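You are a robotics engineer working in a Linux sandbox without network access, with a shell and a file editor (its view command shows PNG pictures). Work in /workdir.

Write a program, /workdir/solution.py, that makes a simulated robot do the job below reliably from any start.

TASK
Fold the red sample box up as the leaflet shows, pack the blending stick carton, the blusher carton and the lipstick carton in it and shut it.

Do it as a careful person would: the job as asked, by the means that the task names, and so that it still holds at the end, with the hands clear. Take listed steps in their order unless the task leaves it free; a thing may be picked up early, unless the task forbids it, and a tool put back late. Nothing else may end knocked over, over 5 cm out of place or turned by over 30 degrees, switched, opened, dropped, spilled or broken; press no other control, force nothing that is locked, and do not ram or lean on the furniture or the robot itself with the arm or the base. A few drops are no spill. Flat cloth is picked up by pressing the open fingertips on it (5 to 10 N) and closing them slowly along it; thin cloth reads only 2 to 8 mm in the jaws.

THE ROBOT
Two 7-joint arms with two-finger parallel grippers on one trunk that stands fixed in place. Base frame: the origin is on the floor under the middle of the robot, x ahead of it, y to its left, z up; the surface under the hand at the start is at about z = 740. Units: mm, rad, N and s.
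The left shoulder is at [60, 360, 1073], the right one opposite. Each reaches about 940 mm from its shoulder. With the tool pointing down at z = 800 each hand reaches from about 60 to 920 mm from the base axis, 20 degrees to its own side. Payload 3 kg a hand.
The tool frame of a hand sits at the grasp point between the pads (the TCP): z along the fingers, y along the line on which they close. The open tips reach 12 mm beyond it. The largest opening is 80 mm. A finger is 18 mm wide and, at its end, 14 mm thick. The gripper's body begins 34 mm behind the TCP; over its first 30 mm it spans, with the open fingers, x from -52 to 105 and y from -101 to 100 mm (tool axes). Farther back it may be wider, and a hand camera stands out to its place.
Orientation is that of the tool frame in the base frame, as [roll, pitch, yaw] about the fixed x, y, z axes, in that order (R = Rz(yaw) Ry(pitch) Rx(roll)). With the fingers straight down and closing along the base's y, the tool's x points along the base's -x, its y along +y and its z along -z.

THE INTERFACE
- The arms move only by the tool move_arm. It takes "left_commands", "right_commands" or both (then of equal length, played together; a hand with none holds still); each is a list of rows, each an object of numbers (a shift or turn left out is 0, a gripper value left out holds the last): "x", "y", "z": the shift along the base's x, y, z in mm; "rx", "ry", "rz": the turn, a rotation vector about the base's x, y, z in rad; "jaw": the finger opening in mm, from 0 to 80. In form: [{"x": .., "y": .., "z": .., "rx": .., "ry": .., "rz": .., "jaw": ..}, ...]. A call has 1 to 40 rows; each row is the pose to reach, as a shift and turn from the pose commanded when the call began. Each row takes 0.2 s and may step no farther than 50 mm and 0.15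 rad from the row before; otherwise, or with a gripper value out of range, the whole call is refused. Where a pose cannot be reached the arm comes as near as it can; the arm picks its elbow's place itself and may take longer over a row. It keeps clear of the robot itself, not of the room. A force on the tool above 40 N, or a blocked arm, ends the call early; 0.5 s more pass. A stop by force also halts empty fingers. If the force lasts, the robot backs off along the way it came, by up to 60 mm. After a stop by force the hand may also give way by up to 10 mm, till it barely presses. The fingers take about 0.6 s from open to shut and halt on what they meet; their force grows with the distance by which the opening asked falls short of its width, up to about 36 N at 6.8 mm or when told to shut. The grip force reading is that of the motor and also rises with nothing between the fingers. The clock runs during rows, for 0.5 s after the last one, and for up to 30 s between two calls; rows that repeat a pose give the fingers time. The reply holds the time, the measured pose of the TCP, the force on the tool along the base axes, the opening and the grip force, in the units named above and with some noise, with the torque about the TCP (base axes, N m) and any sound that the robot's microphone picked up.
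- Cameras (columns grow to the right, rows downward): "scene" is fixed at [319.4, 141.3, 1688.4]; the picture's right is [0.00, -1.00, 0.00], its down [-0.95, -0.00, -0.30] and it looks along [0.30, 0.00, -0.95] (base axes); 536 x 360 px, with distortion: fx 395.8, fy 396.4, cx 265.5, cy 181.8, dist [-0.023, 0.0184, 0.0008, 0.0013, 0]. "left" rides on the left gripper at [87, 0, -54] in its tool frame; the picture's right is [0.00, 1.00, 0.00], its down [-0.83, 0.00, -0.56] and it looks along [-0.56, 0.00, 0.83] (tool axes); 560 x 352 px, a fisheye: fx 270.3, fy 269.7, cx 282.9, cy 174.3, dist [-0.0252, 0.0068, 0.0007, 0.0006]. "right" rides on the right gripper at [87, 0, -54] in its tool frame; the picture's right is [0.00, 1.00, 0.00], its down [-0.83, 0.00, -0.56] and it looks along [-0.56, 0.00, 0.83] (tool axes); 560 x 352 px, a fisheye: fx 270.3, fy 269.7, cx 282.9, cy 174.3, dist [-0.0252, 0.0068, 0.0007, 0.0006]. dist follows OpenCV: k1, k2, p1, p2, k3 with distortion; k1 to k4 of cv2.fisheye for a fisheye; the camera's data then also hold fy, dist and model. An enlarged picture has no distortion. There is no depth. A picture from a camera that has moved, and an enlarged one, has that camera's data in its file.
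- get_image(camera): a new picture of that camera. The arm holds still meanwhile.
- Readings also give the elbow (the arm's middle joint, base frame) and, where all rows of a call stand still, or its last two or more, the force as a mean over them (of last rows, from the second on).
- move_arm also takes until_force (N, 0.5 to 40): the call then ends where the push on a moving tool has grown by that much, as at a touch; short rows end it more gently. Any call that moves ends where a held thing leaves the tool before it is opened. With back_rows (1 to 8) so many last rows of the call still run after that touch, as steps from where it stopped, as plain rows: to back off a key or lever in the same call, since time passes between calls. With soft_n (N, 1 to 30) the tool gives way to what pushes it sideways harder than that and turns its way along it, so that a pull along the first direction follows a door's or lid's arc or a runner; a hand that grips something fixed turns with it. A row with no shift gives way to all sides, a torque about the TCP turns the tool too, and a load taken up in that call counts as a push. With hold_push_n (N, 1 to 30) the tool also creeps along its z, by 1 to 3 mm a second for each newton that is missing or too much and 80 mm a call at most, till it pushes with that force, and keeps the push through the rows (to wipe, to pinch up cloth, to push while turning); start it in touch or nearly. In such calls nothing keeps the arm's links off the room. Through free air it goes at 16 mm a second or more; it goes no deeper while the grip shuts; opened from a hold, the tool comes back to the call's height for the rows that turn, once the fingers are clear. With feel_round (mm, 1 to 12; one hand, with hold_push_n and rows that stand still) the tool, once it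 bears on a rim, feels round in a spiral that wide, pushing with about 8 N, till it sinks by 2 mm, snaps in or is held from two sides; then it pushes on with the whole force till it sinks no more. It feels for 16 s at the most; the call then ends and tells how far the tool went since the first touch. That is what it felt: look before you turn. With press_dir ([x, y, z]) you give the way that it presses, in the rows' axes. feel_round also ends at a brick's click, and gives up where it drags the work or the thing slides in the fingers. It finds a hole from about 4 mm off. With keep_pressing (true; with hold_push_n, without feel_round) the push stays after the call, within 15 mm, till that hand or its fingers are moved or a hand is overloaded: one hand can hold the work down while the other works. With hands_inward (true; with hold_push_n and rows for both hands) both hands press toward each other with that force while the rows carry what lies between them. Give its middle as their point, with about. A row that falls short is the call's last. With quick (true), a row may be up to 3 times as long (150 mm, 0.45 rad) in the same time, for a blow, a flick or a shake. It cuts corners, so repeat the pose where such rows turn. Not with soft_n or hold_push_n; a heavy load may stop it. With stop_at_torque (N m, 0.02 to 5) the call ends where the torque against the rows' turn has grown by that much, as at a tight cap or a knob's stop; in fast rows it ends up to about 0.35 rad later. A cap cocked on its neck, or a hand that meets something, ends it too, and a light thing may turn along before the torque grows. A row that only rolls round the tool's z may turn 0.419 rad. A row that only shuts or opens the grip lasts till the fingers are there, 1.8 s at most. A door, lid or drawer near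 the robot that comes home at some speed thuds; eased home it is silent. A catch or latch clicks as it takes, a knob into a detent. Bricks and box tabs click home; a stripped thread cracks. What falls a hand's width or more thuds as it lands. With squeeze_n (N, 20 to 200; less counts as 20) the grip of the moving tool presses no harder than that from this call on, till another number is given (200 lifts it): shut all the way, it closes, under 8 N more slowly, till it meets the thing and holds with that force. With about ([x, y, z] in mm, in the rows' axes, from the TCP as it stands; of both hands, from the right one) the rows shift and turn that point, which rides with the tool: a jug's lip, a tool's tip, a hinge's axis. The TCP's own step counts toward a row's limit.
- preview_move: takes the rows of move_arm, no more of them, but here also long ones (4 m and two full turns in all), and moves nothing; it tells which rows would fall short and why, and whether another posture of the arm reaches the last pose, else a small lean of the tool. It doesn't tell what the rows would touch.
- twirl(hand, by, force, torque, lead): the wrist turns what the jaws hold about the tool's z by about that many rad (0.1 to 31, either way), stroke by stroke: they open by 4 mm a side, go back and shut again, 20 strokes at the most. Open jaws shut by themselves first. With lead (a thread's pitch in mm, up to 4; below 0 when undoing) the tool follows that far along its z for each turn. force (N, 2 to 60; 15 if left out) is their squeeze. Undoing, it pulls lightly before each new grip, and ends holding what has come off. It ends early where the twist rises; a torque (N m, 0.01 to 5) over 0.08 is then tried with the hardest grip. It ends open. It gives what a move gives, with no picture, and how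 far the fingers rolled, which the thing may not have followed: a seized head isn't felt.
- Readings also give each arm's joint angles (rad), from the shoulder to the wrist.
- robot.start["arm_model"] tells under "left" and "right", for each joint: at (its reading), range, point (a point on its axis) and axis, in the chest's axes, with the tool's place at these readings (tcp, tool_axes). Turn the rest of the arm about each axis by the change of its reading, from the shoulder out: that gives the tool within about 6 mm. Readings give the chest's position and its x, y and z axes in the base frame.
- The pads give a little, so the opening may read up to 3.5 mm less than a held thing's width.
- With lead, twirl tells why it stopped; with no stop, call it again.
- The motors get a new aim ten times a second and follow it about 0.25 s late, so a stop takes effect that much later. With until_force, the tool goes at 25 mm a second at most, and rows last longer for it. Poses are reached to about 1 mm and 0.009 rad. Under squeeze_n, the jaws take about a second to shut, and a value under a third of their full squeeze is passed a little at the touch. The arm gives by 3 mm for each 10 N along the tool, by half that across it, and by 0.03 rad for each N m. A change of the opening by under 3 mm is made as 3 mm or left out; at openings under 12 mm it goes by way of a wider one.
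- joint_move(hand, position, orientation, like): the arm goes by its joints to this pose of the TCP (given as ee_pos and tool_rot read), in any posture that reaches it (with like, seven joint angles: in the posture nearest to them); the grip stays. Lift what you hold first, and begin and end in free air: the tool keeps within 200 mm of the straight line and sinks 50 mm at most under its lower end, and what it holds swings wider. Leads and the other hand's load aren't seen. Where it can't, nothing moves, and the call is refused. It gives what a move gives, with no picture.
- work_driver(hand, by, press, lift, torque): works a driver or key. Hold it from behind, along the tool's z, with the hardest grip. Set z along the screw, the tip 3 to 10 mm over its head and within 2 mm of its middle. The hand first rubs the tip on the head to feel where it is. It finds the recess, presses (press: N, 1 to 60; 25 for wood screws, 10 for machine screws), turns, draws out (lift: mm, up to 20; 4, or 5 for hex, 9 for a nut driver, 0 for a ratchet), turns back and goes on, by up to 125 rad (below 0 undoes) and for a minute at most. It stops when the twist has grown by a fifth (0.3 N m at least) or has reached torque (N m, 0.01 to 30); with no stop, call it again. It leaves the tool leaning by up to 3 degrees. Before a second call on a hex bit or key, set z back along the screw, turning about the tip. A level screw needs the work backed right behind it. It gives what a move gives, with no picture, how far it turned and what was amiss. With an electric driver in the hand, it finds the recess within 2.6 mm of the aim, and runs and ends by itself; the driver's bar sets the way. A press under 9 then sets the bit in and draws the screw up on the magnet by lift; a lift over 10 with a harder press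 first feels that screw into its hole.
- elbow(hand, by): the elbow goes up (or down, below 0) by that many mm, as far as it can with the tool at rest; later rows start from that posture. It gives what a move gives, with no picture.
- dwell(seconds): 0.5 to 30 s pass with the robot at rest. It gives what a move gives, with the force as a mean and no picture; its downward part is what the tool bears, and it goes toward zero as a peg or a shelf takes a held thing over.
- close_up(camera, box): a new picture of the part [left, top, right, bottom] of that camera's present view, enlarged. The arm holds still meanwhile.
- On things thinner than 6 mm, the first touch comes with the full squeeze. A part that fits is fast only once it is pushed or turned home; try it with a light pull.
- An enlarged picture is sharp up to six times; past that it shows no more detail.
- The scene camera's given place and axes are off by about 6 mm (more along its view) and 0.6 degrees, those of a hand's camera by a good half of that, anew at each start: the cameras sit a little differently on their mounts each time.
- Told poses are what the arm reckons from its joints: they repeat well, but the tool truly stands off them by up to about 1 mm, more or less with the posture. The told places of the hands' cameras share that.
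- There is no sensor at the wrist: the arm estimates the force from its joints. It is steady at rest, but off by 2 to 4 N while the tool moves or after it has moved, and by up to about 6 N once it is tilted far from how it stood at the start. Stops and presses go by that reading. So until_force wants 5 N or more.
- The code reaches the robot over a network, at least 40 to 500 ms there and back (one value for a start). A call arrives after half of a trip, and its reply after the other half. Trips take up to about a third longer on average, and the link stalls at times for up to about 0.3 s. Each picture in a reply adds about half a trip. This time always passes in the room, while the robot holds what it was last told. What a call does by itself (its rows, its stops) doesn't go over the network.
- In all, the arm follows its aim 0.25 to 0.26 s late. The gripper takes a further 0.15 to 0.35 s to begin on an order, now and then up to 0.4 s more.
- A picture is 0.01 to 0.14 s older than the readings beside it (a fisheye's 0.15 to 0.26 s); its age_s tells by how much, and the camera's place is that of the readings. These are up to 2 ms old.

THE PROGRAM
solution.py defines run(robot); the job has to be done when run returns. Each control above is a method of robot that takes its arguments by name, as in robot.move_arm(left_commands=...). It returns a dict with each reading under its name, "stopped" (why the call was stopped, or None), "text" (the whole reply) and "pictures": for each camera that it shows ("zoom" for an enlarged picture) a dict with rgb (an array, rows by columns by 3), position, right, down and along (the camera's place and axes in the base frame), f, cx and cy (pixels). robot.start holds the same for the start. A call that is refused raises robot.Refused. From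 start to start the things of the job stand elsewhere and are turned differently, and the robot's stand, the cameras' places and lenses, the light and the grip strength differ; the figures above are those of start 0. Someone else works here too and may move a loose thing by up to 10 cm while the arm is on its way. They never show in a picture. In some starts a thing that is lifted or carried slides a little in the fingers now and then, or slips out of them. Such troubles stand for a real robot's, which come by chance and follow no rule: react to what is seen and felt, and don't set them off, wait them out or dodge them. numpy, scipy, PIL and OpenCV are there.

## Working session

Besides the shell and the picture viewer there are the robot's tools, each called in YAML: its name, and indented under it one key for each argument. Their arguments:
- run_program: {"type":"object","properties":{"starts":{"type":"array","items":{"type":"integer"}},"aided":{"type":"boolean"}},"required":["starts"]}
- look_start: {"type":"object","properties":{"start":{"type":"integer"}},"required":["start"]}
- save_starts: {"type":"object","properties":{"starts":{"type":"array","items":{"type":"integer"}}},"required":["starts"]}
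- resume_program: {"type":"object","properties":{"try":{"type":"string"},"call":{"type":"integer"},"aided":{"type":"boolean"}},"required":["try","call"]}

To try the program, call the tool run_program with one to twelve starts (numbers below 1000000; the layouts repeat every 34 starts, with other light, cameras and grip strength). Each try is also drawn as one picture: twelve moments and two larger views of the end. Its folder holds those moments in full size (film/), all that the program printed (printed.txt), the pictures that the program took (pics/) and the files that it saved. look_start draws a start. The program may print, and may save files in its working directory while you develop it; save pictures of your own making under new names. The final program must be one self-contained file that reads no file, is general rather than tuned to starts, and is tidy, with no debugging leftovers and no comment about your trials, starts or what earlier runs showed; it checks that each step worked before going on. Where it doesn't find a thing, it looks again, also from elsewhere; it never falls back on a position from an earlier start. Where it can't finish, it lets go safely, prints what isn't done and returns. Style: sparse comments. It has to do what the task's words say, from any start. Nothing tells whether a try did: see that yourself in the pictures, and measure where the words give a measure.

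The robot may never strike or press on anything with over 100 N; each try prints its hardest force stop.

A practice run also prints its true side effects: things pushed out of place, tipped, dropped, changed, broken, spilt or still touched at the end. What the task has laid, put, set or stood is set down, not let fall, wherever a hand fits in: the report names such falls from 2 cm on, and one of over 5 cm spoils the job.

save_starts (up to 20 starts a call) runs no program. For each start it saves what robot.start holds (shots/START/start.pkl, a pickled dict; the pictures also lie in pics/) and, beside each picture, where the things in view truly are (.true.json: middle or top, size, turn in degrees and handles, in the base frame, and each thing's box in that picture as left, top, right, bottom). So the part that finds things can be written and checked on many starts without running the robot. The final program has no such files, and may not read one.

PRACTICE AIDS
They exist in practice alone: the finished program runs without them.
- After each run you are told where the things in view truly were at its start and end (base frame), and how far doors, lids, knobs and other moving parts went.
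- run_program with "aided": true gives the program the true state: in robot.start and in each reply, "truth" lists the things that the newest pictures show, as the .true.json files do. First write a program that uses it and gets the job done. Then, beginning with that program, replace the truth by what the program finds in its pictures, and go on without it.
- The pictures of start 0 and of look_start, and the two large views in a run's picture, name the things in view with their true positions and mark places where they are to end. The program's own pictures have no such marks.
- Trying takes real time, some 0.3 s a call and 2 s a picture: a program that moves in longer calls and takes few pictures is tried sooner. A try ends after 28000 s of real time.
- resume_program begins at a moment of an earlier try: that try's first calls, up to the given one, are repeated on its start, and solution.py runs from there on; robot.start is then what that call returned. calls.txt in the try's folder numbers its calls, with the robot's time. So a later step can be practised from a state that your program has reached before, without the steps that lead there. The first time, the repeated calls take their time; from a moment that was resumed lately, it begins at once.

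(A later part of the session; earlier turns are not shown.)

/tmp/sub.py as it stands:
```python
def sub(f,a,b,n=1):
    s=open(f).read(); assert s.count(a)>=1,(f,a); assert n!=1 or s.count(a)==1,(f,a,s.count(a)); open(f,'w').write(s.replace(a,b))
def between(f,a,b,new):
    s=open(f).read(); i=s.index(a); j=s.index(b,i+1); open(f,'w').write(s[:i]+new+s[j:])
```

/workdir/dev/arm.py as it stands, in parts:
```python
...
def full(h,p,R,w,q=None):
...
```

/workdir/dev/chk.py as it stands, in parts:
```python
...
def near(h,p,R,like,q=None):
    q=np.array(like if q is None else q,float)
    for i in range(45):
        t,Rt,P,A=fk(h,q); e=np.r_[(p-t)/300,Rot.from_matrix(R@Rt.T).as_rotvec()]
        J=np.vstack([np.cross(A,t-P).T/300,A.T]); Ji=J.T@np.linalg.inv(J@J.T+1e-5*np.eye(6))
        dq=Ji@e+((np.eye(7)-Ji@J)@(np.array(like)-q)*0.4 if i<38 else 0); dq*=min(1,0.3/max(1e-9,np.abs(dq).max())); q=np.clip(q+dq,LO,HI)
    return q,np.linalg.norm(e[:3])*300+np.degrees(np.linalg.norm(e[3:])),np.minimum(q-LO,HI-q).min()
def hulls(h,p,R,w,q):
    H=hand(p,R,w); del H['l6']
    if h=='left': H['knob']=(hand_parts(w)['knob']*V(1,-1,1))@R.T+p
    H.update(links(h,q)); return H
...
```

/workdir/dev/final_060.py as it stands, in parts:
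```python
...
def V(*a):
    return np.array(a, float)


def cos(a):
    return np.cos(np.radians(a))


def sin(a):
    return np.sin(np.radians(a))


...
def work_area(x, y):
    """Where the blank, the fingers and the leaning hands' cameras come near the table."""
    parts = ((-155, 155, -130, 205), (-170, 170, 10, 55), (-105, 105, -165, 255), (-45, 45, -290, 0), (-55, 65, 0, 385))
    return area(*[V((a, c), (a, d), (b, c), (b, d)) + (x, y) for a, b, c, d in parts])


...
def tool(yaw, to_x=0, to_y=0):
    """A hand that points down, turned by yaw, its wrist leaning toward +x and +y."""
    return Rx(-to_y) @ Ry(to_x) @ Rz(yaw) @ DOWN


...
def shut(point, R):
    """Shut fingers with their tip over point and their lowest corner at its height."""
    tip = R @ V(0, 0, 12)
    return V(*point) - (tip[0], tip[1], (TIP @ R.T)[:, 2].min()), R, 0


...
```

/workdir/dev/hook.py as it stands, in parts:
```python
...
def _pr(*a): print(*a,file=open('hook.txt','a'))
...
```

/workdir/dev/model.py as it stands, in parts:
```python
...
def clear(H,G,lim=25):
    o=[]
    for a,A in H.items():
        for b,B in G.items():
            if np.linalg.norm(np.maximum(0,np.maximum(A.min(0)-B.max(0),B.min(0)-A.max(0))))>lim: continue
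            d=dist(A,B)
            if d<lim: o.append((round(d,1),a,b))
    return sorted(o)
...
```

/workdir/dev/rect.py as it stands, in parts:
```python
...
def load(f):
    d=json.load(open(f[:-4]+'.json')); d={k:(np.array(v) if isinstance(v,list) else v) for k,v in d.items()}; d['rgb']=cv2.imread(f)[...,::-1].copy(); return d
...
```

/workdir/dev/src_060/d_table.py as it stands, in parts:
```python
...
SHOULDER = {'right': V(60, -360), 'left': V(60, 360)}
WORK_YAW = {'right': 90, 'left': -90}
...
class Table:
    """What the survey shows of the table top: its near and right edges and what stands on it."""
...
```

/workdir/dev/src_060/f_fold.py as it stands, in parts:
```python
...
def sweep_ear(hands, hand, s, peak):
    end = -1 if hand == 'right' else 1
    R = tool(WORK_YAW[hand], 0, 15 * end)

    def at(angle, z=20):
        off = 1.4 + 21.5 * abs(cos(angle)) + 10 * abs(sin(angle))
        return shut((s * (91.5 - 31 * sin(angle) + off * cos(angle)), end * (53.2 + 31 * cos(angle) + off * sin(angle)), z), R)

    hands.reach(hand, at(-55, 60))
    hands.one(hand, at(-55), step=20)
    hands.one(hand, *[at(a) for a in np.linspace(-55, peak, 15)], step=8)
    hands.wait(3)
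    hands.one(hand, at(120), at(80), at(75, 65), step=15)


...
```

```bash
cd /workdir && cat > /tmp/t.py <<'E'
import sys; sys.path.insert(0,'/workdir/dev')
from chk import *
import importlib.util
sp=importlib.util.spec_from_file_location('S','/workdir/dev/final_060.py'); S=importlib.util.module_from_spec(sp); sp.loader.exec_module(S)
like=S.ELBOW_OUT
def at(angle,z,o,K):
    s=-1;end=-1
    off = 1.4 + 21.5 * abs(S.cos(angle)) + 10 * abs(S.sin(angle))
    spot=V(s * (91.5 - 31 * S.sin(angle) + off * S.cos(angle)), end * (53.2 + 31 * S.cos(angle) + off * S.sin(angle)), z)
    d=np.linalg.norm((o+spot)[:2]-V(60,-360)); lean=np.clip((K-d)/3,0,20)
    return S.shut(spot,S.tool(90,lean,-15)),lean
L=(V(-92.5,43,31),S.tool(-90,-2,23),2)
for o in (V(430,-125,740),V(410,-140,740),V(430,-75,740)):
  for K in (0,345):
    print(o,K)
    ql=near('left',L[0]+o,L[1],like)[0]; HL={n:P-o for n,P in hulls('left',L[0]+o,L[1],2,ql).items()}
    for a,z in ((-55,118),(-55,60),(-55,20),(-25,20),(0,20),(25,20),(50,20),(75,20),(100,20),(135,20),(170,20),(75,65)):
        w,lean=at(a,z,o,K); q,err,m=near('right',w[0]+o,w[1],like)
        H={n:P-o for n,P in hulls('right',w[0]+o,w[1],0,q).items()}
        B=box({'rs':86,'ls':88,'rfe':89,'lfe':max(a,-12) if z==20 or a<0 else 89,'rbe':-12,'lbe':-12})
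        c=clear({n:P for n,P in H.items() if n[0]!='f'},B,20)[:1]; f=clear({n:P for n,P in H.items() if n[0]=='f'},{k:v for k,v in B.items() if k!='lfe'},20)[:1]
        if K or a<60 and o[0]==430: print(f'  a{a} z{z} lean{lean:.0f} q4={q[3]:.2f} err{err:.0f}',c,f,clear(H,HL,60)[:1])
E
python3 /tmp/t.py
```

```text
[ 430. -125.  740.] 0
  a-55 z118 lean0 q4=3.00 err0 [] [] []
  a-55 z60 lean0 q4=2.91 err0 [] [] [(41.3, 'block', 'block')]
  a-55 z20 lean0 q4=2.83 err0 [(18.4, 'body', 'lfe')] [(12.8, 'f-', 'ls')] [(28.9, 'block', 'block')]
  a-25 z20 lean0 q4=2.84 err0 [] [(17.9, 'f-', 'ls')] [(46.5, 'block', 'block')]
  a0 z20 lean0 q4=2.83 err0 [] [(19.1, 'f-tip', 'fw')] []
  a25 z20 lean0 q4=2.81 err0 [] [(17.2, 'f-tip', 'fw')] []
  a50 z20 lean0 q4=2.77 err0 [] [(17.2, 'f+tip', 'fw')] []
[ 430. -125.  740.] 345
  a-55 z118 lean14 q4=2.88 err0 [] [] []
  a-55 z60 lean14 q4=2.86 err0 [] [] [(38.8, 'block', 'block')]
  a-55 z20 lean14 q4=2.81 err0 [(14.6, 'body', 'lfe')] [(5.6, 'f-', 'ls')] [(27.9, 'block', 'block')]
  a-25 z20 lean17 q4=2.81 err0 [(17.4, 'body', 'lfe')] [(12.9, 'f-', 'ls')] [(45.1, 'block', 'block')]
  a0 z20 lean16 q4=2.80 err0 [] [(19.3, 'f-tip', 'fw')] [(58.9, 'block', 'block')]
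  a25 z20 lean13 q4=2.79 err0 [] [(17.2, 'f-tip', 'fw')] []
  a50 z20 lean8 q4=2.78 err0 [] [(17.2, 'f-tip', 'fw')] []
  a75 z20 lean1 q4=2.73 err0 [] [(17.2, 'f-tip', 'fw')] [(53.6, 'block', 'block')]
  a100 z20 lean0 q4=2.69 err0 [] [(12.9, 'f+', 'ls')] [(39.0, 'block', 'block')]
  a135 z20 lean0 q4=2.67 err0 [] [(15.8, 'f+', 'ls')] [(25.5, 'block', 'block')]
  a170 z20 lean0 q4=2.66 err0 [(16.9, 'body', 'ls')] [(6.0, 'f+', 'ls')] [(3.8, 'block', 'block')]
  a75 z65 lean1 q4=2.82 err0 [] [] []
[ 410. -140.  740.] 0
[ 410. -140.  740.] 345
  a-55 z118 lean20 q4=2.90 err0 [] [] []
  a-55 z60 lean20 q4=2.88 err0 [] [] [(37.3, 'block', 'block')]
  a-55 z20 lean20 q4=2.84 err0 [(13.5, 'body', 'lfe')] [(2.8, 'f-', 'ls')] [(27.5, 'block', 'block')]
  a-25 z20 lean20 q4=2.85 err0 [(17.0, 'body', 'lfe')] [(12.4, 'f-', 'ls')] [(44.9, 'block', 'block')]
  a0 z20 lean20 q4=2.83 err0 [] [(19.4, 'f-tip', 'fw')] [(58.5, 'block', 'block')]
  a25 z20 lean20 q4=2.80 err0 [] [(17.2, 'f-tip', 'fw')] []
  a50 z20 lean16 q4=2.79 err0 [] [(17.2, 'f-tip', 'fw')] []
  a75 z20 lean9 q4=2.78 err0 [] [(17.2, 'f-tip', 'fw')] [(54.1, 'block', 'block')]
  a100 z20 lean5 q4=2.76 err0 [] [(15.3, 'f+', 'ls')] [(39.6, 'block', 'block')]
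  a135 z20 lean1 q4=2.72 err0 [] [(16.2, 'f+', 'ls')] [(25.7, 'block', 'block')]
  a170 z20 lean0 q4=2.71 err0 [(16.9, 'body', 'ls')] [(6.0, 'f+', 'ls')] [(3.8, 'block', 'block')]
  a75 z65 lean9 q4=2.83 err0 [] [] []
[430. -75. 740.] 0
  a-55 z118 lean0 q4=2.91 err0 [] [] []
  a-55 z60 lean0 q4=2.83 err0 [] [] [(41.3, 'block', 'block')]
  a-55 z20 lean0 q4=2.76 err0 [(18.4, 'body', 'lfe')] [(12.8, 'f-', 'ls')] [(28.9, 'block', 'block')]
  a-25 z20 lean0 q4=2.78 err0 [] [(17.9, 'f-', 'ls')] [(46.5, 'block', 'block')]
  a0 z20 lean0 q4=2.77 err0 [] [(19.1, 'f-tip', 'fw')] []
  a25 z20 lean0 q4=2.75 err0 [] [(17.2, 'f-tip', 'fw')] []
  a50 z20 lean0 q4=2.71 err0 [] [(17.2, 'f+tip', 'fw')] []
[430. -75. 740.] 345
  a-55 z118 lean4 q4=2.89 err0 [] [] []
  a-55 z60 lean4 q4=2.84 err0 [] [] [(40.9, 'block', 'block')]
  a-55 z20 lean4 q4=2.75 err0 [(17.3, 'body', 'lfe')] [(11.0, 'f-', 'ls')] [(28.6, 'block', 'block')]
  a-25 z20 lean7 q4=2.78 err0 [(19.5, 'body', 'lfe')] [(15.7, 'f-', 'ls')] [(46.0, 'block', 'block')]
  a0 z20 lean7 q4=2.77 err0 [] [(19.1, 'f-tip', 'fw')] [(59.7, 'block', 'block')]
  a25 z20 lean5 q4=2.76 err0 [] [(17.2, 'f-tip', 'fw')] []
  a50 z20 lean0 q4=2.71 err0 [] [(17.2, 'f+tip', 'fw')] []
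  a75 z20 lean0 q4=2.66 err0 [] [(17.2, 'f+tip', 'fw')] [(53.5, 'block', 'block')]
  a100 z20 lean0 q4=2.63 err0 [] [(12.9, 'f+', 'ls')] [(39.0, 'block', 'block')]
  a135 z20 lean0 q4=2.60 err0 [] [(15.8, 'f+', 'ls')] [(25.5, 'block', 'block')]
  a170 z20 lean0 q4=2.59 err0 [(16.9, 'body', 'ls')] [(6.0, 'f+', 'ls')] [(3.8, 'block', 'block')]
  a75 z65 lean0 q4=2.76 err0 [] [] []
```

```bash
cd /workdir && python3 - <<'E'
exec(open('dev/sub.py').read())
p='src/f_fold.py'; t=open(p).read()
a='''    end = -1 if hand == 'right' else 1
    R = tool(WORK_YAW[hand], 0, 15 * end)

    def at(angle, z=20):
        off = 1.4 + 21.5 * abs(cos(angle)) + 10 * abs(sin(angle))
        return shut((s * (91.5 - 31 * sin(angle) + off * cos(angle)), end * (53.2 + 31 * cos(angle) + off * sin(angle)), z), R)
'''
b='''    end = -1 if hand == 'right' else 1

    def at(angle, z=20):
        off = 1.4 + 21.5 * abs(cos(angle)) + 10 * abs(sin(angle))
        x, y = s * (91.5 - 31 * sin(angle) + off * cos(angle)), end * (53.2 + 31 * cos(angle) + off * sin(angle))
        # Close to its shoulder the hand leans away, as the elbow folds only so far.
        lean = np.clip((345 - np.linalg.norm(hands.origin[:2] + (x, y) - SHOULDER[hand])) / 3, 0, 20)
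        return shut((x - 21.5 * sin(lean), y, z), tool(WORK_YAW[hand], lean, 15 * end))
'''
assert t.count(a)==1; open(p,'w').write(t.replace(a,b))
E
cat > dev/extra.py <<'E'

_station=Table.station
def _st(self):
    x,y=_station(self); _pr('STATION',x,y,self.right)
    return x,(y if y<-100 else max(-140,self.right+160))
Table.station=_st
E
dev/build.sh
```

```text
(no output)
```

run_program:
  starts: [3424,16,33,20]
  aided: true

```text
start 3424: the program ran to its end; ended at 923 s after 503 calls; force stops 0; side effects: none; picture: runs/062_start3424/film.png
truly, at the start (base frame, mm): red sample box middle [552.0, -77.0, 741.0], turned 139.0 degrees; blending stick carton middle [397.0, 124.0, 750.0], turned -147.0 degrees; red sample box inside top [551.0, -78.0, 743.0], turned 139.0 degrees; blusher carton middle [628.0, -266.0, 749.0], turned 110.0 degrees; lipstick carton middle [657.0, -391.0, 751.0], turned -64.0 degrees; red sample box right front ear middle [520.0, 58.0, 741.0], turned to -0.0 degrees (shut 90.0, open 0.0); red sample box right side middle [467.0, -2.0, 741.0], turned to 0.0 degrees (shut 90.0, open 0.0); red sample box right back ear middle [416.0, -61.0, 741.0], turned to 0.0 degrees (shut 90.0, open 0.0); red sample box front wall middle [604.0, -18.0, 741.0], turned to -0.0 degrees (shut 90.0, open 0.0); red sample box wall top middle [620.0, 1.0, 741.0], turned to -0.0 degrees (shut 90.0, open 0.0); red sample box inner wall middle [636.0, 19.0, 741.0], turned to 0.0 degrees (shut 90.0, open 0.0); red sample box back wall middle [500.0, -136.0, 741.0], turned to -0.0 degrees (shut 90.0, open 0.0); red sample box right lid wing middle [374.0, -125.0, 741.0], turned to 0.0 degrees (shut 90.0, open 0.0);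 red sample box lid middle [452.0, -191.0, 741.0], turned to -0.0 degrees (shut 90.0, open 0.0); red sample box left lid wing middle [528.0, -260.0, 741.0], turned to 0.0 degrees (shut 90.0, open 0.0); red sample box left front ear middle [690.0, -91.0, 741.0], turned to -0.0 degrees (shut 90.0, open 0.0)
truly, at the end (base frame, mm): red sample box middle [433.0, -126.0, 742.0], turned 0.0 degrees; blending stick carton middle [537.0, 193.0, 750.0], turned 90.0 degrees; red sample box inside top [433.0, -125.0, 743.0], turned 0.0 degrees; blusher carton middle [665.0, -269.0, 749.0], turned 90.0 degrees; lipstick carton middle [657.0, -391.0, 751.0], turned -64.0 degrees; red sample box wall top middle [432.0, -180.0, 785.0], turned to 79.6 degrees (shut 90.0, open 0.0); red sample box inner wall middle [433.0, -176.0, 765.0], turned to 99.3 degrees (shut 90.0, open 0.0); red sample box left side middle [341.0, -126.0, 763.0], turned to 88.4 degrees (shut 90.0, open 0.0); red sample box front wall middle [432.0, -183.0, 763.0], turned to 89.4 degrees (shut 90.0, open 0.0); red sample box left back ear middle [365.0, -73.0, 764.0], turned to 90.3 degrees (shut 90.0, open 0.0); red sample box lid flap middle [434.0, 92.0, 749.0], turned to 25.6 degrees (shut 90.0, open 0.0); red sample box lid middle [434.0, 25.0, 742.0], turned to 0.1 degrees (shut 90.0, open 0.0); red sample box left lid wing middle [348.0, 28.0, 757.0], turned to 95.5 degrees (shut 90.0, open 0.0); red sample box right lid wing middle [519.0, 27.0, 757.0], turned to 95.1 degrees (shut 90.0, open 0.0); red sample box right back ear middle [501.0, -73.0, 764.0], turned to 87.8 degrees (shut 90.0, open 0.0); red sample box right side middle [525.0, -127.0, 763.0], turned to 88.5 degrees (shut 90.0,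 open 0.0)
truly, parts that move: red sample box right front ear turns from 90 (shut) to 0 (open) degrees: -0 at the start, -25.1 to 157.4 on the way, 89.5 at the end; red sample box right side turns from 90 (shut) to 0 (open) degrees: 0 at the start, 0 to 145 on the way, 88.5 at the end; red sample box right back ear turns from 90 (shut) to 0 (open) degrees: 0 at the start, -25 to 154.2 on the way, 87.8 at the end; red sample box front wall turns from 90 (shut) to 0 (open) degrees: -0 at the start, -0.1 to 90.8 on the way, 89.4 at the end; red sample box wall top turns from 90 (shut) to 0 (open) degrees: -0 at the start, -0 to 98.7 on the way, 79.6 at the end; red sample box inner wall turns from 90 (shut) to 0 (open) degrees: 0 at the start, 0 to 108.8 on the way, 99.3 at the end; red sample box back wall turns from 90 (shut) to 0 (open) degrees: -0 at the start, -2.2 to 3 on the way, -0 at the end; red sample box right lid wing turns from 90 (shut) to 0 (open) degrees: 0 at the start, 0 to 160 on the way, 95.1 at the end
Not done: fold the box, pack the cartons, shut the box (a hand fell short of its pose).
The hands could not be drawn clear (a hand fell short of its pose).

start 16: the program ran to its end; ended at 735 s after 468 calls; force stops 0; side effects: none; picture: runs/062_start16/film.png
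truly, at the start (base frame, mm): red sample box middle [532.0, -33.0, 741.0], turned -62.0 degrees; blending stick carton middle [488.0, 232.0, 750.0], turned 156.0 degrees; red sample box inside top [533.0, -32.0, 743.0], turned -62.0 degrees; blusher carton middle [541.0, -341.0, 749.0], turned -108.0 degrees; lipstick carton middle [613.0, -233.0, 751.0], turned 166.0 degrees; red sample box left back ear middle [548.0, 103.0, 741.0], turned to 0.0 degrees (shut 90.0, open 0.0); red sample box left lid wing middle [620.0, 129.0, 741.0], turned to 0.0 degrees (shut 90.0, open 0.0); red sample box left side middle [479.0, 67.0, 741.0], turned to 0.0 degrees (shut 90.0, open 0.0); gold applicator head middle [507.0, 344.0, 762.0], turned -78.0 degrees; gold applicator head middle [588.0, 347.0, 762.0], turned -96.0 degrees; red sample box left front ear middle [408.0, 30.0, 741.0], turned to -0.0 degrees (shut 90.0, open 0.0); red sample box back wall middle [601.0, 3.0, 741.0], turned to -0.0 degrees (shut 90.0, open 0.0); red sample box lid middle [666.0, 37.0, 741.0], turned to -0.0 degrees (shut 90.0, open 0.0); gold applicator head middle [505.0, 408.0, 762.0], turned -91.0 degrees; gold applicator head middle [592.0, 409.0, 762.0], turned -100.0 degrees; red sample box lid flap middle [727.0, 69.0, 741.0], turned to 0.0 degrees (shut 90.0, open 0.0)
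truly, at the end (base frame, mm): red sample box middle [428.0, -137.0, 741.0], turned 0.0 degrees; blending stick carton middle [537.0, 236.0, 750.0], turned 90.0 degrees; red sample box inside top [428.0, -136.0, 743.0], turned 0.0 degrees; blusher carton middle [541.0, -341.0, 749.0], turned -108.0 degrees; lipstick carton middle [627.0, -252.0, 751.0], turned -90.0 degrees; red sample box wall top middle [428.0, -191.0, 785.0], turned to 79.6 degrees (shut 90.0, open 0.0); red sample box inner wall middle [428.0, -187.0, 765.0], turned to 99.2 degrees (shut 90.0, open 0.0); red sample box left side middle [336.0, -138.0, 763.0], turned to 88.4 degrees (shut 90.0, open 0.0); red sample box front wall middle [428.0, -194.0, 763.0], turned to 89.4 degrees (shut 90.0, open 0.0); red sample box left back ear middle [360.0, -84.0, 764.0], turned to 89.4 degrees (shut 90.0, open 0.0); red sample box lid flap middle [427.0, 81.0, 749.0], turned to 25.3 degrees (shut 90.0, open 0.0); red sample box lid middle [427.0, 14.0, 742.0], turned to 0.2 degrees (shut 90.0, open 0.0); red sample box left lid wing middle [341.0, 16.0, 757.0], turned to 94.8 degrees (shut 90.0, open 0.0); red sample box right lid wing middle [513.0, 17.0, 757.0], turned to 95.0 degrees (shut 90.0, open 0.0); red sample box right back ear middle [495.0, -83.0, 764.0], turned to 87.6 degrees (shut 90.0, open 0.0); red sample box right side middle [520.0, -137.0, 763.0], turned to 88.5 degrees (shut 90.0, open 0.0)
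truly, parts that move: red sample box left back ear turns from 90 (shut) to 0 (open) degrees: 0 at the start, -36.1 to 158.1 on the way, 89.4 at the end; red sample box left lid wing turns from 90 (shut) to 0 (open) degrees: 0 at the start, -0.3 to 159.5 on the way, 94.8 at the end; red sample box left side turns from 90 (shut) to 0 (open) degrees: 0 at the start, -0.8 to 148.4 on the way, 88.4 at the end; red sample box left front ear turns from 90 (shut) to 0 (open) degrees: -0 at the start, -36.1 to 157.6 on the way, 89.8 at the end; red sample box back wall turns from 90 (shut) to 0 (open) degrees: -0 at the start, -2.3 to 3.2 on the way, 0 at the end; red sample box lid turns from 90 (shut) to 0 (open) degrees: -0 at the start, -0.5 to 2.7 on the way, 0.2 at the end; red sample box lid flap turns from 90 (shut) to 0 (open) degrees: 0 at the start, -0.1 to 49.2 on the way, 25.3 at the end; red sample box right side turns from 90 (shut) to 0 (open) degrees: 0 at the start, 0 to 144.7 on the way, 88.5 at the end
Not done: fold the box, pack the cartons, shut the box (a hand fell short of its pose).
The hands could not be drawn clear (a hand fell short of its pose).

start 33: the program ran to its end; ended at 471 s after 297 calls; force stops 1, the hardest at 40 N; side effects: none; picture: runs/062_start33/film.png
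truly, at the start (base frame, mm): red sample box middle [502.0, -24.0, 741.0], turned -67.0 degrees; blending stick carton middle [408.0, 162.0, 750.0], turned 93.0 degrees; red sample box inside top [504.0, -23.0, 743.0], turned -67.0 degrees; blusher carton middle [483.0, -261.0, 749.0], turned 132.0 degrees; lipstick carton middle [601.0, -210.0, 751.0], turned 44.0 degrees; red sample box left lid wing middle [605.0, 130.0, 741.0], turned to 0.0 degrees (shut 90.0, open 0.0); red sample box left back ear middle [531.0, 110.0, 741.0], turned to 0.0 degrees (shut 90.0, open 0.0); red sample box left side middle [459.0, 80.0, 741.0], turned to 0.0 degrees (shut 90.0, open 0.0); red sample box lid middle [642.0, 34.0, 741.0], turned to -0.0 degrees (shut 90.0, open 0.0); red sample box back wall middle [575.0, 6.0, 741.0], turned to -0.0 degrees (shut 90.0, open 0.0); red sample box lid flap middle [705.0, 61.0, 741.0], turned to 0.0 degrees (shut 90.0, open 0.0); gold applicator head middle [588.0, 397.0, 762.0], turned -96.0 degrees; gold applicator head middle [507.0, 394.0, 762.0], turned -78.0 degrees; red sample box left front ear middle [385.0, 49.0, 741.0], turned to -0.0 degrees (shut 90.0, open 0.0); gold applicator head middle [592.0, 459.0, 762.0], turned -100.0 degrees; red sample box right front ear middle [472.0, -159.0, 741.0], turned to -0.0 degrees (shut 90.0, open 0.0)
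truly, at the end (base frame, mm): red sample box middle [438.0, -135.0, 741.0], turned 0.0 degrees; blending stick carton middle [410.0, 290.0, 750.0], turned 180.0 degrees; red sample box inside top [438.0, -133.0, 743.0], turned 0.0 degrees; blusher carton middle [636.0, -286.0, 749.0], turned -179.0 degrees; lipstick carton middle [699.0, -217.0, 751.0], turned 0.0 degrees; red sample box left front ear middle [373.0, -187.0, 764.0], turned to 93.2 degrees (shut 90.0, open 0.0); red sample box left side middle [346.0, -135.0, 763.0], turned to 88.3 degrees (shut 90.0, open 0.0); red sample box front wall middle [438.0, -213.0, 742.0], turned to 0.1 degrees (shut 90.0, open 0.0); red sample box wall top middle [438.0, -238.0, 742.0], turned to 0.5 degrees (shut 90.0, open 0.0); red sample box left back ear middle [339.0, -59.0, 763.0], turned to -17.8 degrees (shut 90.0, open 0.0); red sample box inner wall middle [438.0, -263.0, 742.0], turned to -0.0 degrees (shut 90.0, open 0.0); red sample box right front ear middle [504.0, -189.0, 765.0], turned to 88.6 degrees (shut 90.0, open 0.0); red sample box back wall middle [438.0, -57.0, 742.0], turned to 0.0 degrees (shut 90.0, open 0.0); red sample box left lid wing middle [336.0, 19.0, 742.0], turned to 0.3 degrees (shut 90.0, open 0.0); red sample box lid middle [438.0, 16.0, 742.0], turned to -0.0 degrees (shut 90.0, open 0.0); red sample box right side middle [531.0, -135.0, 763.0], turned to 85.7 degrees (shut 90.0, open 0.0)
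truly, parts that move: red sample box left lid wing turns from 90 (shut) to 0 (open) degrees: 0 at the start, 0 to 0.3 on the way, 0.3 at the end; red sample box left back ear turns from 90 (shut) to 0 (open) degrees: 0 at the start, -40.3 to 0.1 on the way, -17.8 at the end; red sample box left side turns from 90 (shut) to 0 (open) degrees: 0 at the start, -0.2 to 149.5 on the way, 88.3 at the end; red sample box lid turns from 90 (shut) to 0 (open) degrees: -0 at the start, -0 to 0.1 on the way, -0 at the end; red sample box back wall turns from 90 (shut) to 0 (open) degrees: -0 at the start, -0.1 to 0.1 on the way, 0 at the end; red sample box lid flap turns from 90 (shut) to 0 (open) degrees: 0 at the start, 0 to 0.3 on the way, 0.3 at the end; red sample box left front ear turns from 90 (shut) to 0 (open) degrees: -0 at the start, -40.3 to 160.1 on the way, 93.2 at the end; red sample box right front ear turns from 90 (shut) to 0 (open) degrees: -0 at the start, -24.3 to 155 on the way, 88.6 at the end
Not done: fold the box, pack the cartons, shut the box (a hand fell short of its pose).
The hands could not be drawn clear (a hand fell short of its pose).

start 20: the program ran to its end; ended at 1068 s after 651 calls; force stops 0; side effects: none; picture: runs/062_start20/film.png
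truly, at the start (base frame, mm): red sample box middle [598.0, -60.0, 741.0], turned -78.0 degrees; blending stick carton middle [652.0, 233.0, 750.0], turned 21.0 degrees; red sample box inside top [600.0, -60.0, 743.0], turned -78.0 degrees; blusher carton middle [592.0, -286.0, 749.0], turned -71.0 degrees; lipstick carton middle [685.0, -332.0, 751.0], turned -150.0 degrees; red sample box left back ear middle [651.0, 66.0, 741.0], turned to 0.0 degrees (shut 90.0, open 0.0); red sample box left lid wing middle [728.0, 71.0, 741.0], turned to 0.0 degrees (shut 90.0, open 0.0); gold applicator head middle [638.0, 297.0, 762.0], turned -96.0 degrees; red sample box left side middle [575.0, 50.0, 741.0], turned to 0.0 degrees (shut 90.0, open 0.0); gold applicator head middle [557.0, 294.0, 762.0], turned -78.0 degrees; gold applicator head middle [642.0, 359.0, 762.0], turned -100.0 degrees; red sample box right front ear middle [542.0, -187.0, 741.0], turned to -0.0 degrees (shut 90.0, open 0.0); red sample box back wall middle [675.0, -44.0, 741.0], turned to -0.0 degrees (shut 90.0, open 0.0); red sample box lid middle [746.0, -30.0, 741.0], turned to -0.0 degrees (shut 90.0, open 0.0); red sample box right side middle [621.0, -171.0, 741.0], turned to 0.0 degrees (shut 90.0, open 0.0); red sample box left front ear middle [496.0, 34.0, 741.0], turned to -0.0 degrees (shut 90.0, open 0.0)
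truly, at the end (base frame, mm): red sample box middle [484.0, -131.0, 741.0], turned -1.0 degrees; red sample box inside top [484.0, -129.0, 743.0], turned -1.0 degrees; red sample box wall top middle [483.0, -184.0, 785.0], turned to 85.3 degrees (shut 90.0, open 0.0); red sample box lid flap middle [483.0, -176.0, 767.0], turned to 86.3 degrees (shut 90.0, open 0.0); red sample box front wall middle [483.0, -188.0, 763.0], turned to 89.3 degrees (shut 90.0, open 0.0); red sample box inner wall middle [483.0, -181.0, 764.0], turned to 93.8 degrees (shut 90.0, open 0.0); red sample box lid middle [484.0, -124.0, 784.0], turned to 93.2 degrees (shut 90.0, open 0.0); red sample box right side middle [575.0, -132.0, 763.0], turned to 89.4 degrees (shut 90.0, open 0.0); red sample box left side middle [392.0, -130.0, 763.0], turned to 89.4 degrees (shut 90.0, open 0.0); red sample box back wall middle [484.0, -73.0, 763.0], turned to 87.1 degrees (shut 90.0, open 0.0); gold applicator head middle [557.0, 294.0, 762.0], turned -78.0 degrees; gold applicator head middle [638.0, 297.0, 762.0], turned -96.0 degrees; gold applicator head middle [555.0, 358.0, 762.0], turned -91.0 degrees; gold applicator head middle [642.0, 359.0, 762.0], turned -100.0 degrees; red cap middle [515.0, 453.0, 752.0], turned 0.0 degrees; red cap middle [569.0, 452.0, 752.0], turned 0.0 degrees
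truly, parts that move: red sample box left back ear turns from 90 (shut) to 0 (open) degrees: 0 at the start, -27.9 to 158.2 on the way, 89.3 at the end; red sample box left lid wing turns from 90 (shut) to 0 (open) degrees: 0 at the start, -0.2 to 159 on the way, 94.3 at the end; red sample box left side turns from 90 (shut) to 0 (open) degrees: 0 at the start, -1 to 146.4 on the way, 89.4 at the end; red sample box right front ear turns from 90 (shut) to 0 (open) degrees: -0 at the start, -26.8 to 158.4 on the way, 89.5 at the end; red sample box back wall turns from 90 (shut) to 0 (open) degrees: -0 at the start, -1.9 to 90.7 on the way, 87.1 at the end; red sample box lid turns from 90 (shut) to 0 (open) degrees: -0 at the start, -1.2 to 93.2 on the way, 93.2 at the end; red sample box right side turns from 90 (shut) to 0 (open) degrees: 0 at the start, 0 to 145.6 on the way, 89.4 at the end; red sample box left front ear turns from 90 (shut) to 0 (open) degrees: -0 at the start, -27.9 to 156.9 on the way, 89.5 at the end
```

```bash
cd /workdir && for s in 3424 16 33; do echo == $s; grep STATION runs/062_start$s/hook.txt; tail -7 runs/062_start$s/hook.txt; python3 - $s <<'E'
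import json,numpy as np,sys
r={}; R=[]
for l in open(f'runs/062_start{sys.argv[1]}/log.jsonl'):
    r={**r,**json.loads(l)}; R.append(r)
for r in R[-13:]:
    if r['control']!='get_image':
        print(r['n'],r['tag'],r['control'][:5],np.round(r['right_ee_pos']).astype(int),np.round(r['right_joint angles'],2),'L',np.round(r['left_ee_pos']).astype(int),np.round(r['left_joint angles'][3],2), (r['stopped'] or '')[:40])
top={}
for r in R:
    for h in('right','left'):
        k=(h[0],r['tag'].split(':')[0]); q=r[h+'_joint angles'][3]
        if q>top.get(k,(0,))[0]: top[k]=(round(q,2),r['n'])
print({k:v for k,v in top.items() if v[0]>2.85})
E
done
```

```text
== 3424
STATION 429.5 -125 -456.5
359 roll_inner_wall q0.97 (1,8,0) fw=86/89
379 back_ear_in q0.97 (1,8,0) rbe=90
399 back_ear_in q0.98 (1,8,0) lbe=94
433 wing_in q0.98 (-11,6,-2) rlw=95/95
450 square q0.98 (-3,1,-1)
479 wing_in q0.97 (4,-0,1) llw=98/96
  REFUSED take_side:770 it found no way there; nothing moved
488 take_side:770 joint [ 341 -106  816] [-0.26  0.4   0.54  2.82 -1.03 -0.32 -0.33] L [420  97 758] 2.44 
489 take_side:771 move_ [ 340 -106  771] [ 0.02  0.54  0.3   2.8  -0.76 -0.46 -0.57] L [420  97 758] 2.44 
490 take_side:772 move_ [ 340 -106  771] [ 0.02  0.53  0.3   2.79 -0.77 -0.45 -0.57] L [420  97 758] 2.44 
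491 tip_over:808 move_ [340 -19 900] [-0.18  0.31  1.16  2.35 -0.59  1.08 -0.2 ] L [420  96 757] 2.44 
492 tip_over:809 dwell [340 -18 900] [-0.18  0.3   1.16  2.35 -0.59  1.08 -0.2 ] L [420  96 757] 2.44 
493 let_go:923 move_ [340 -18 900] [-0.19  0.3   1.16  2.35 -0.59  1.08 -0.2 ] L [430 141 799] 2.57 
494 tip_over:812 move_ [ 341 -102  788] [ 0.05  0.41  0.32  2.79 -0.88 -0.3  -0.38] L [430 142 799] 2.57 
495 tip_over:813 move_ [ 340 -106  771] [ 0.1   0.52  0.22  2.78 -0.82 -0.48 -0.49] L [430 142 799] 2.57 
496 leave_side:776 move_ [ 340 -106  771] [ 0.1   0.53  0.22  2.78 -0.83 -0.48 -0.49] L [430 142 799] 2.57 
497 leave_side:777 move_ [ 341 -106  822] [-0.19  0.37  0.46  2.79 -1.17 -0.33 -0.18] L [430 142 799] 2.57 
498 lift:1109 move_ [ 340 -106  930] [-0.06  0.07  0.39  2.53 -2.21 -0.54  1.08] L [430 143 930] 2.68 
499 look:1121 move_ [ 382 -156  933] [-0.58  0.21  0.95  2.32 -2.86 -0.57  1.69] L [431 101 943] 2.59 
500 back_off:1140 move_ [ 381 -157  937] [-0.61  0.19  0.97  2.34 -2.83 -0.57  1.64] L [431 102 952] 2.59 
{('r', 'lift'): (2.91, 258), ('r', 'sweep_ear'): (2.96, 250), ('r', 'leave_side'): (2.9, 256)}
== 16
STATION 429.5 -75 -408.5
  T 333 roll_inner_wall:879 ['heard: click, click']
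342 roll_inner_wall q1.00 (1,7,2) fw=87/89
362 back_ear_in q0.99 (1,7,2) rbe=91
382 back_ear_in q0.99 (1,7,2) lbe=93
416 wing_in q0.99 (-7,5,-0) rlw=97/95
445 wing_in q0.99 (-2,4,1) llw=97/95
  REFUSED take_side:770 it found no way there; nothing moved
454 take_side:770 joint [ 335 -118  816] [-0.72  0.61  0.88  2.65 -2.   -0.03  0.47] L [414  85 758] 2.43 
455 take_side:771 move_ [ 335 -119  771] [-0.74  0.86  0.85  2.59 -2.16  0.14  0.49] L [414  85 758] 2.42 
456 take_side:772 move_ [ 334 -118  771] [-0.74  0.85  0.85  2.59 -2.15  0.13  0.48] L [414  85 758] 2.42 
457 tip_over:808 move_ [333 -31 900] [-0.34  0.34  1.31  2.39 -0.64  1.09 -0.16] L [414  84 758] 2.42 
458 tip_over:809 dwell [333 -30 900] [-0.33  0.34  1.3   2.39 -0.64  1.1  -0.16] L [414  84 758] 2.42 
459 let_go:923 move_ [333 -30 900] [-0.34  0.34  1.31  2.39 -0.64  1.09 -0.16] L [423 130 798] 2.58 
460 tip_over:812 move_ [ 334 -114  789] [-0.54  0.61  0.78  2.61 -1.97  0.04  0.51] L [422 131 798] 2.58 
461 tip_over:813 move_ [ 335 -118  771] [-0.69  0.82  0.82  2.57 -2.19  0.09  0.56] L [423 130 798] 2.58 
462 leave_side:776 move_ [ 335 -118  771] [-0.69  0.82  0.82  2.57 -2.19  0.09  0.56] L [422 130 798] 2.58 
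463 leave_side:777 move_ [ 335 -118  820] [-0.65  0.56  0.84  2.64 -2.02 -0.09  0.53] L [423 130 798] 2.58 
464 lift:1109 move_ [ 335 -118  931] [-0.22  0.05  0.52  2.57 -2.21 -0.55  1.04] L [423 131 930] 2.69 
465 look:1121 move_ [ 377 -169  934] [-0.7   0.2   1.04  2.36 -2.86 -0.57  1.65] L [424  89 942] 2.6 
466 back_off:1140 move_ [ 377 -169  936] [-0.72  0.19  1.06  2.36 -2.83 -0.57  1.62] L [423  91 951] 2.6 
{('r', 'lift'): (2.9, 241), ('r', 'sweep_ear'): (2.94, 232), ('r', 'leave_side'): (2.89, 239)}
== 33
STATION 432.5 -65 -357.5
160 square q1.00 (8,1,-6)
177 square q1.00 (6,0,-3)
194 square q1.00 (4,0,-2)
228 side_up q0.99 (1,2,-0) rs=87/85
257 side_up q0.94 (2,2,-1) ls=91/88
278 front_ear_in q0.94 (3,3,-1) rfe=90/89
  REFUSED sweep_ear:790 it found no way there; nothing moved
284 take_side:772 move_ [ 434 -233  940] [-1.71  0.67  1.87  2.71 -0.72  0.75 -0.77] L [344 -92 771] 2.28 
285 sweep_ear:790 move_ [ 302 -190  870] [-1.59  0.7   1.72  2.95 -0.64  0.65 -0.75] L [344 -92 771] 2.28 
286 sweep_ear:790 joint [ 302 -190  870] [-1.56  0.79  1.66  2.93 -0.78  0.71 -0.66] L [344 -92 771] 2.28 
287 sweep_ear:790 move_ [ 303 -191  816] [-1.25  0.56  1.35  2.92 -0.67  0.42 -0.8 ] L [344 -92 771] 2.28 
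288 sweep_ear:791 move_ [ 302 -190  776] [-0.9   0.56  0.98  2.88 -0.75  0.26 -0.77] L [344 -92 772] 2.28 
289 sweep_ear:792 move_ [ 373 -166  774] [-0.29  0.43  0.49  2.77 -0.89 -0.08 -0.51] L [344 -92 771] 2.28 
290 sweep_ear:793 dwell [ 373 -166  774] [-0.29  0.43  0.49  2.77 -0.89 -0.08 -0.51] L [344 -92 771] 2.28 
291 sweep_ear:794 move_ [ 368 -216  818] [-1.27  0.6   1.22  2.83 -1.21  0.32 -0.46] L [345 -92 771] 2.28 
292 leave_side:776 move_ [ 368 -216  818] [-1.27  0.6   1.22  2.83 -1.22  0.32 -0.46] L [344 -92 771] 2.28 
293 leave_side:777 move_ [ 368 -216  818] [-1.27  0.6   1.22  2.83 -1.22  0.32 -0.46] L [345 -93 820] 2.37 
294 lift:1109 move_ [ 368 -216  820] [-1.28  0.6   1.23  2.83 -1.2   0.33 -0.46] L [345 -93 857] 2.41 
295 back_off:1139 move_ [ 368 -216  820] [-1.28  0.6   1.23  2.83 -1.2   0.33 -0.46] L [345 -93 857] 2.41 
296 back_off:1140 move_ [ 368 -220  838] [-1.59  1.41  1.38  2.82 -1.6   1.12 -0.35] L [345 -88 882] 2.45 
{('r', 'sweep_ear'): (2.95, 285)}
```

```bash
cd /workdir && python3 - <<'E'
import pickle,sys,importlib.util,numpy as np
sp=importlib.util.spec_from_file_location('S','/workdir/dev/final_060.py'); S=importlib.util.module_from_spec(sp); sp.loader.exec_module(S)
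for r in ('062_start3424','056_start58','055_start24','062_start20','062_start16','062_start33','058_start105','058_start113'):
    try: t=pickle.load(open(f'runs/{r}/table.pkl','rb'))
    except Exception as e: print(r,'-'); continue
    x=t['near']+95
    print(r,round(x),[(y,round(float(t['room'][S.work_area(x,y)].min()))) for y in range(-140,-30,10)])
E
sed -n 288,300p runs/062_start33/calls.txt; tail -3 runs/062_start33/calls.txt; tail -8 runs/062_start3424/calls.txt; ls runs/062_start33/state_*  runs/062_start3424/state_* | tr '\n' ' '
```

```text
062_start3424 430 [(-140, 37), (-130, 26), (-120, 17), (-110, 11), (-100, 3), (-90, 3), (-80, -3), (-70, -3), (-60, -3), (-50, -3), (-40, -3)]
056_start58 430 [(-140, 99), (-130, 87), (-120, 78), (-110, 69), (-100, 57), (-90, 48), (-80, 39), (-70, 28), (-60, 19), (-50, 11), (-40, 3)]
055_start24 432 [(-140, 34), (-130, 23), (-120, 15), (-110, 8), (-100, 3), (-90, -3), (-80, -3), (-70, -3), (-60, -3), (-50, -3), (-40, -3)]
062_start20 480 [(-140, 35), (-130, 24), (-120, 16), (-110, 8), (-100, 3), (-90, -3), (-80, -3), (-70, -3), (-60, -3), (-50, -3), (-40, -3)]
062_start16 430 [(-140, 84), (-130, 73), (-120, 64), (-110, 55), (-100, 43), (-90, 34), (-80, 26), (-70, 15), (-60, 8), (-50, 3), (-40, -3)]
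062_start33 432 [(-140, 135), (-130, 123), (-120, 114), (-110, 105), (-100, 93), (-90, 84), (-80, 75), (-70, 63), (-60, 54), (-50, 45), (-40, 34)]
058_start105 -
058_start113 480 [(-140, 37), (-130, 26), (-120, 17), (-110, 11), (-100, 3), (-90, -3), (-80, -3), (-70, -3), (-60, -3), (-50, -3), (-40, -3)]
288 450.0 s move_arm
289 456.1 s move_arm
290 459.9 s dwell
291 463.3 s move_arm
292 464.7 s move_arm
293 466.0 s move_arm
294 467.0 s move_arm
295 468.1 s move_arm
296 470.7 s move_arm
294 467.0 s move_arm
295 468.1 s move_arm
296 470.7 s move_arm
493 910.2 s move_arm
494 912.9 s move_arm
495 914.9 s move_arm
496 916.4 s move_arm
497 917.9 s move_arm
498 919.8 s move_arm
499 921.4 s move_arm
500 922.5 s move_arm
runs/062_start33/state_109.pkl runs/062_start33/state_126.pkl runs/062_start33/state_143.pkl runs/062_start33/state_160.pkl runs/062_start33/state_177.pkl runs/062_start33/state_194.pkl runs/062_start33/state_228.pkl runs/062_start33/state_257.pkl runs/062_start33/state_278.pkl runs/062_start33/state_74.pkl runs/062_start33/state_91.pkl runs/062_start3424/state_108.pkl runs/062_start3424/state_125.pkl runs/062_start3424/state_142.pkl runs/062_start3424/state_176.pkl runs/062_start3424/state_193.pkl runs/062_start3424/state_222.pkl runs/062_start3424/state_243.pkl runs/062_start3424/state_262.pkl runs/062_start3424/state_280.pkl runs/062_start3424/state_301.pkl runs/062_start3424/state_325.pkl runs/062_start3424/state_359.pkl runs/062_start3424/state_379.pkl runs/062_start3424/state_399.pkl runs/062_start3424/state_433.pkl runs/062_start3424/state_450.pkl runs/062_start3424/state_479.pkl runs/062_start3424/state_57.pkl runs/062_start3424/state_74.pkl runs/062_start3424/state_91.pkl 
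```

```bash
cd /workdir && python3 - <<'E'
import pickle,json,numpy as np,cv2,glob,importlib.util
sp=importlib.util.spec_from_file_location('S','/workdir/dev/final_060.py'); S=importlib.util.module_from_spec(sp); sp.loader.exec_module(S)
ims=[]
for r in ('062_start3424','056_start58','062_start20'):
    T={}
    for i,l in enumerate(open(f'runs/{r}/log.jsonl')):
        if i>20: break
        t=json.loads(l)['truth']; t=t['things'] if isinstance(t,dict) else t
        for x in t or []:
            if not x['name'].startswith('red sample box ') : T[(x['name'][:12],*np.round(x['centre'][:2]).astype(int).tolist())]=x
    print(r,sorted(k for k in T if k[2]<420))
    t=pickle.load(open(f'runs/{r}/table.pkl','rb')); st=pickle.load(open(sorted(glob.glob(f'runs/{r}/state_*.pkl'))[0],'rb'))['station']
    im=np.full(t['obstacles'].shape+(3,),255,np.uint8); im[S.work_area(st[0],-65)]=(200,255,200); im[t['obstacles']]=0
    for k in T: cv2.circle(im,(int((k[2]+620)/3),int((k[1]-240)/3)),1,(0,0,255),-1)
    ims.append(im[:200][::-1,::-1])
cv2.imwrite('pics/m.png',cv2.resize(np.vstack(ims),None,fx=1.4,fy=1.4,interpolation=cv2.INTER_NEAREST))
E
```

```text
062_start3424 [('blending sti', 397, 124), ('blusher cart', 628, -266), ('gold applica', 505, 358), ('gold applica', 507, 294), ('gold applica', 588, 297), ('gold applica', 592, 359), ('lipstick car', 657, -391), ('red sample b', 552, -77)]
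056_start58 [('blending sti', 397, 124), ('blusher cart', 628, -266), ('gold applica', 505, 358), ('gold applica', 507, 294), ('gold applica', 588, 297), ('gold applica', 592, 359), ('lipstick car', 657, -391), ('red sample b', 552, -77)]
062_start20 [('blending sti', 652, 233), ('blusher cart', 592, -286), ('gold applica', 555, 358), ('gold applica', 557, 294), ('gold applica', 638, 297), ('gold applica', 642, 359), ('lipstick car', 685, -332), ('red sample b', 598, -60)]
```

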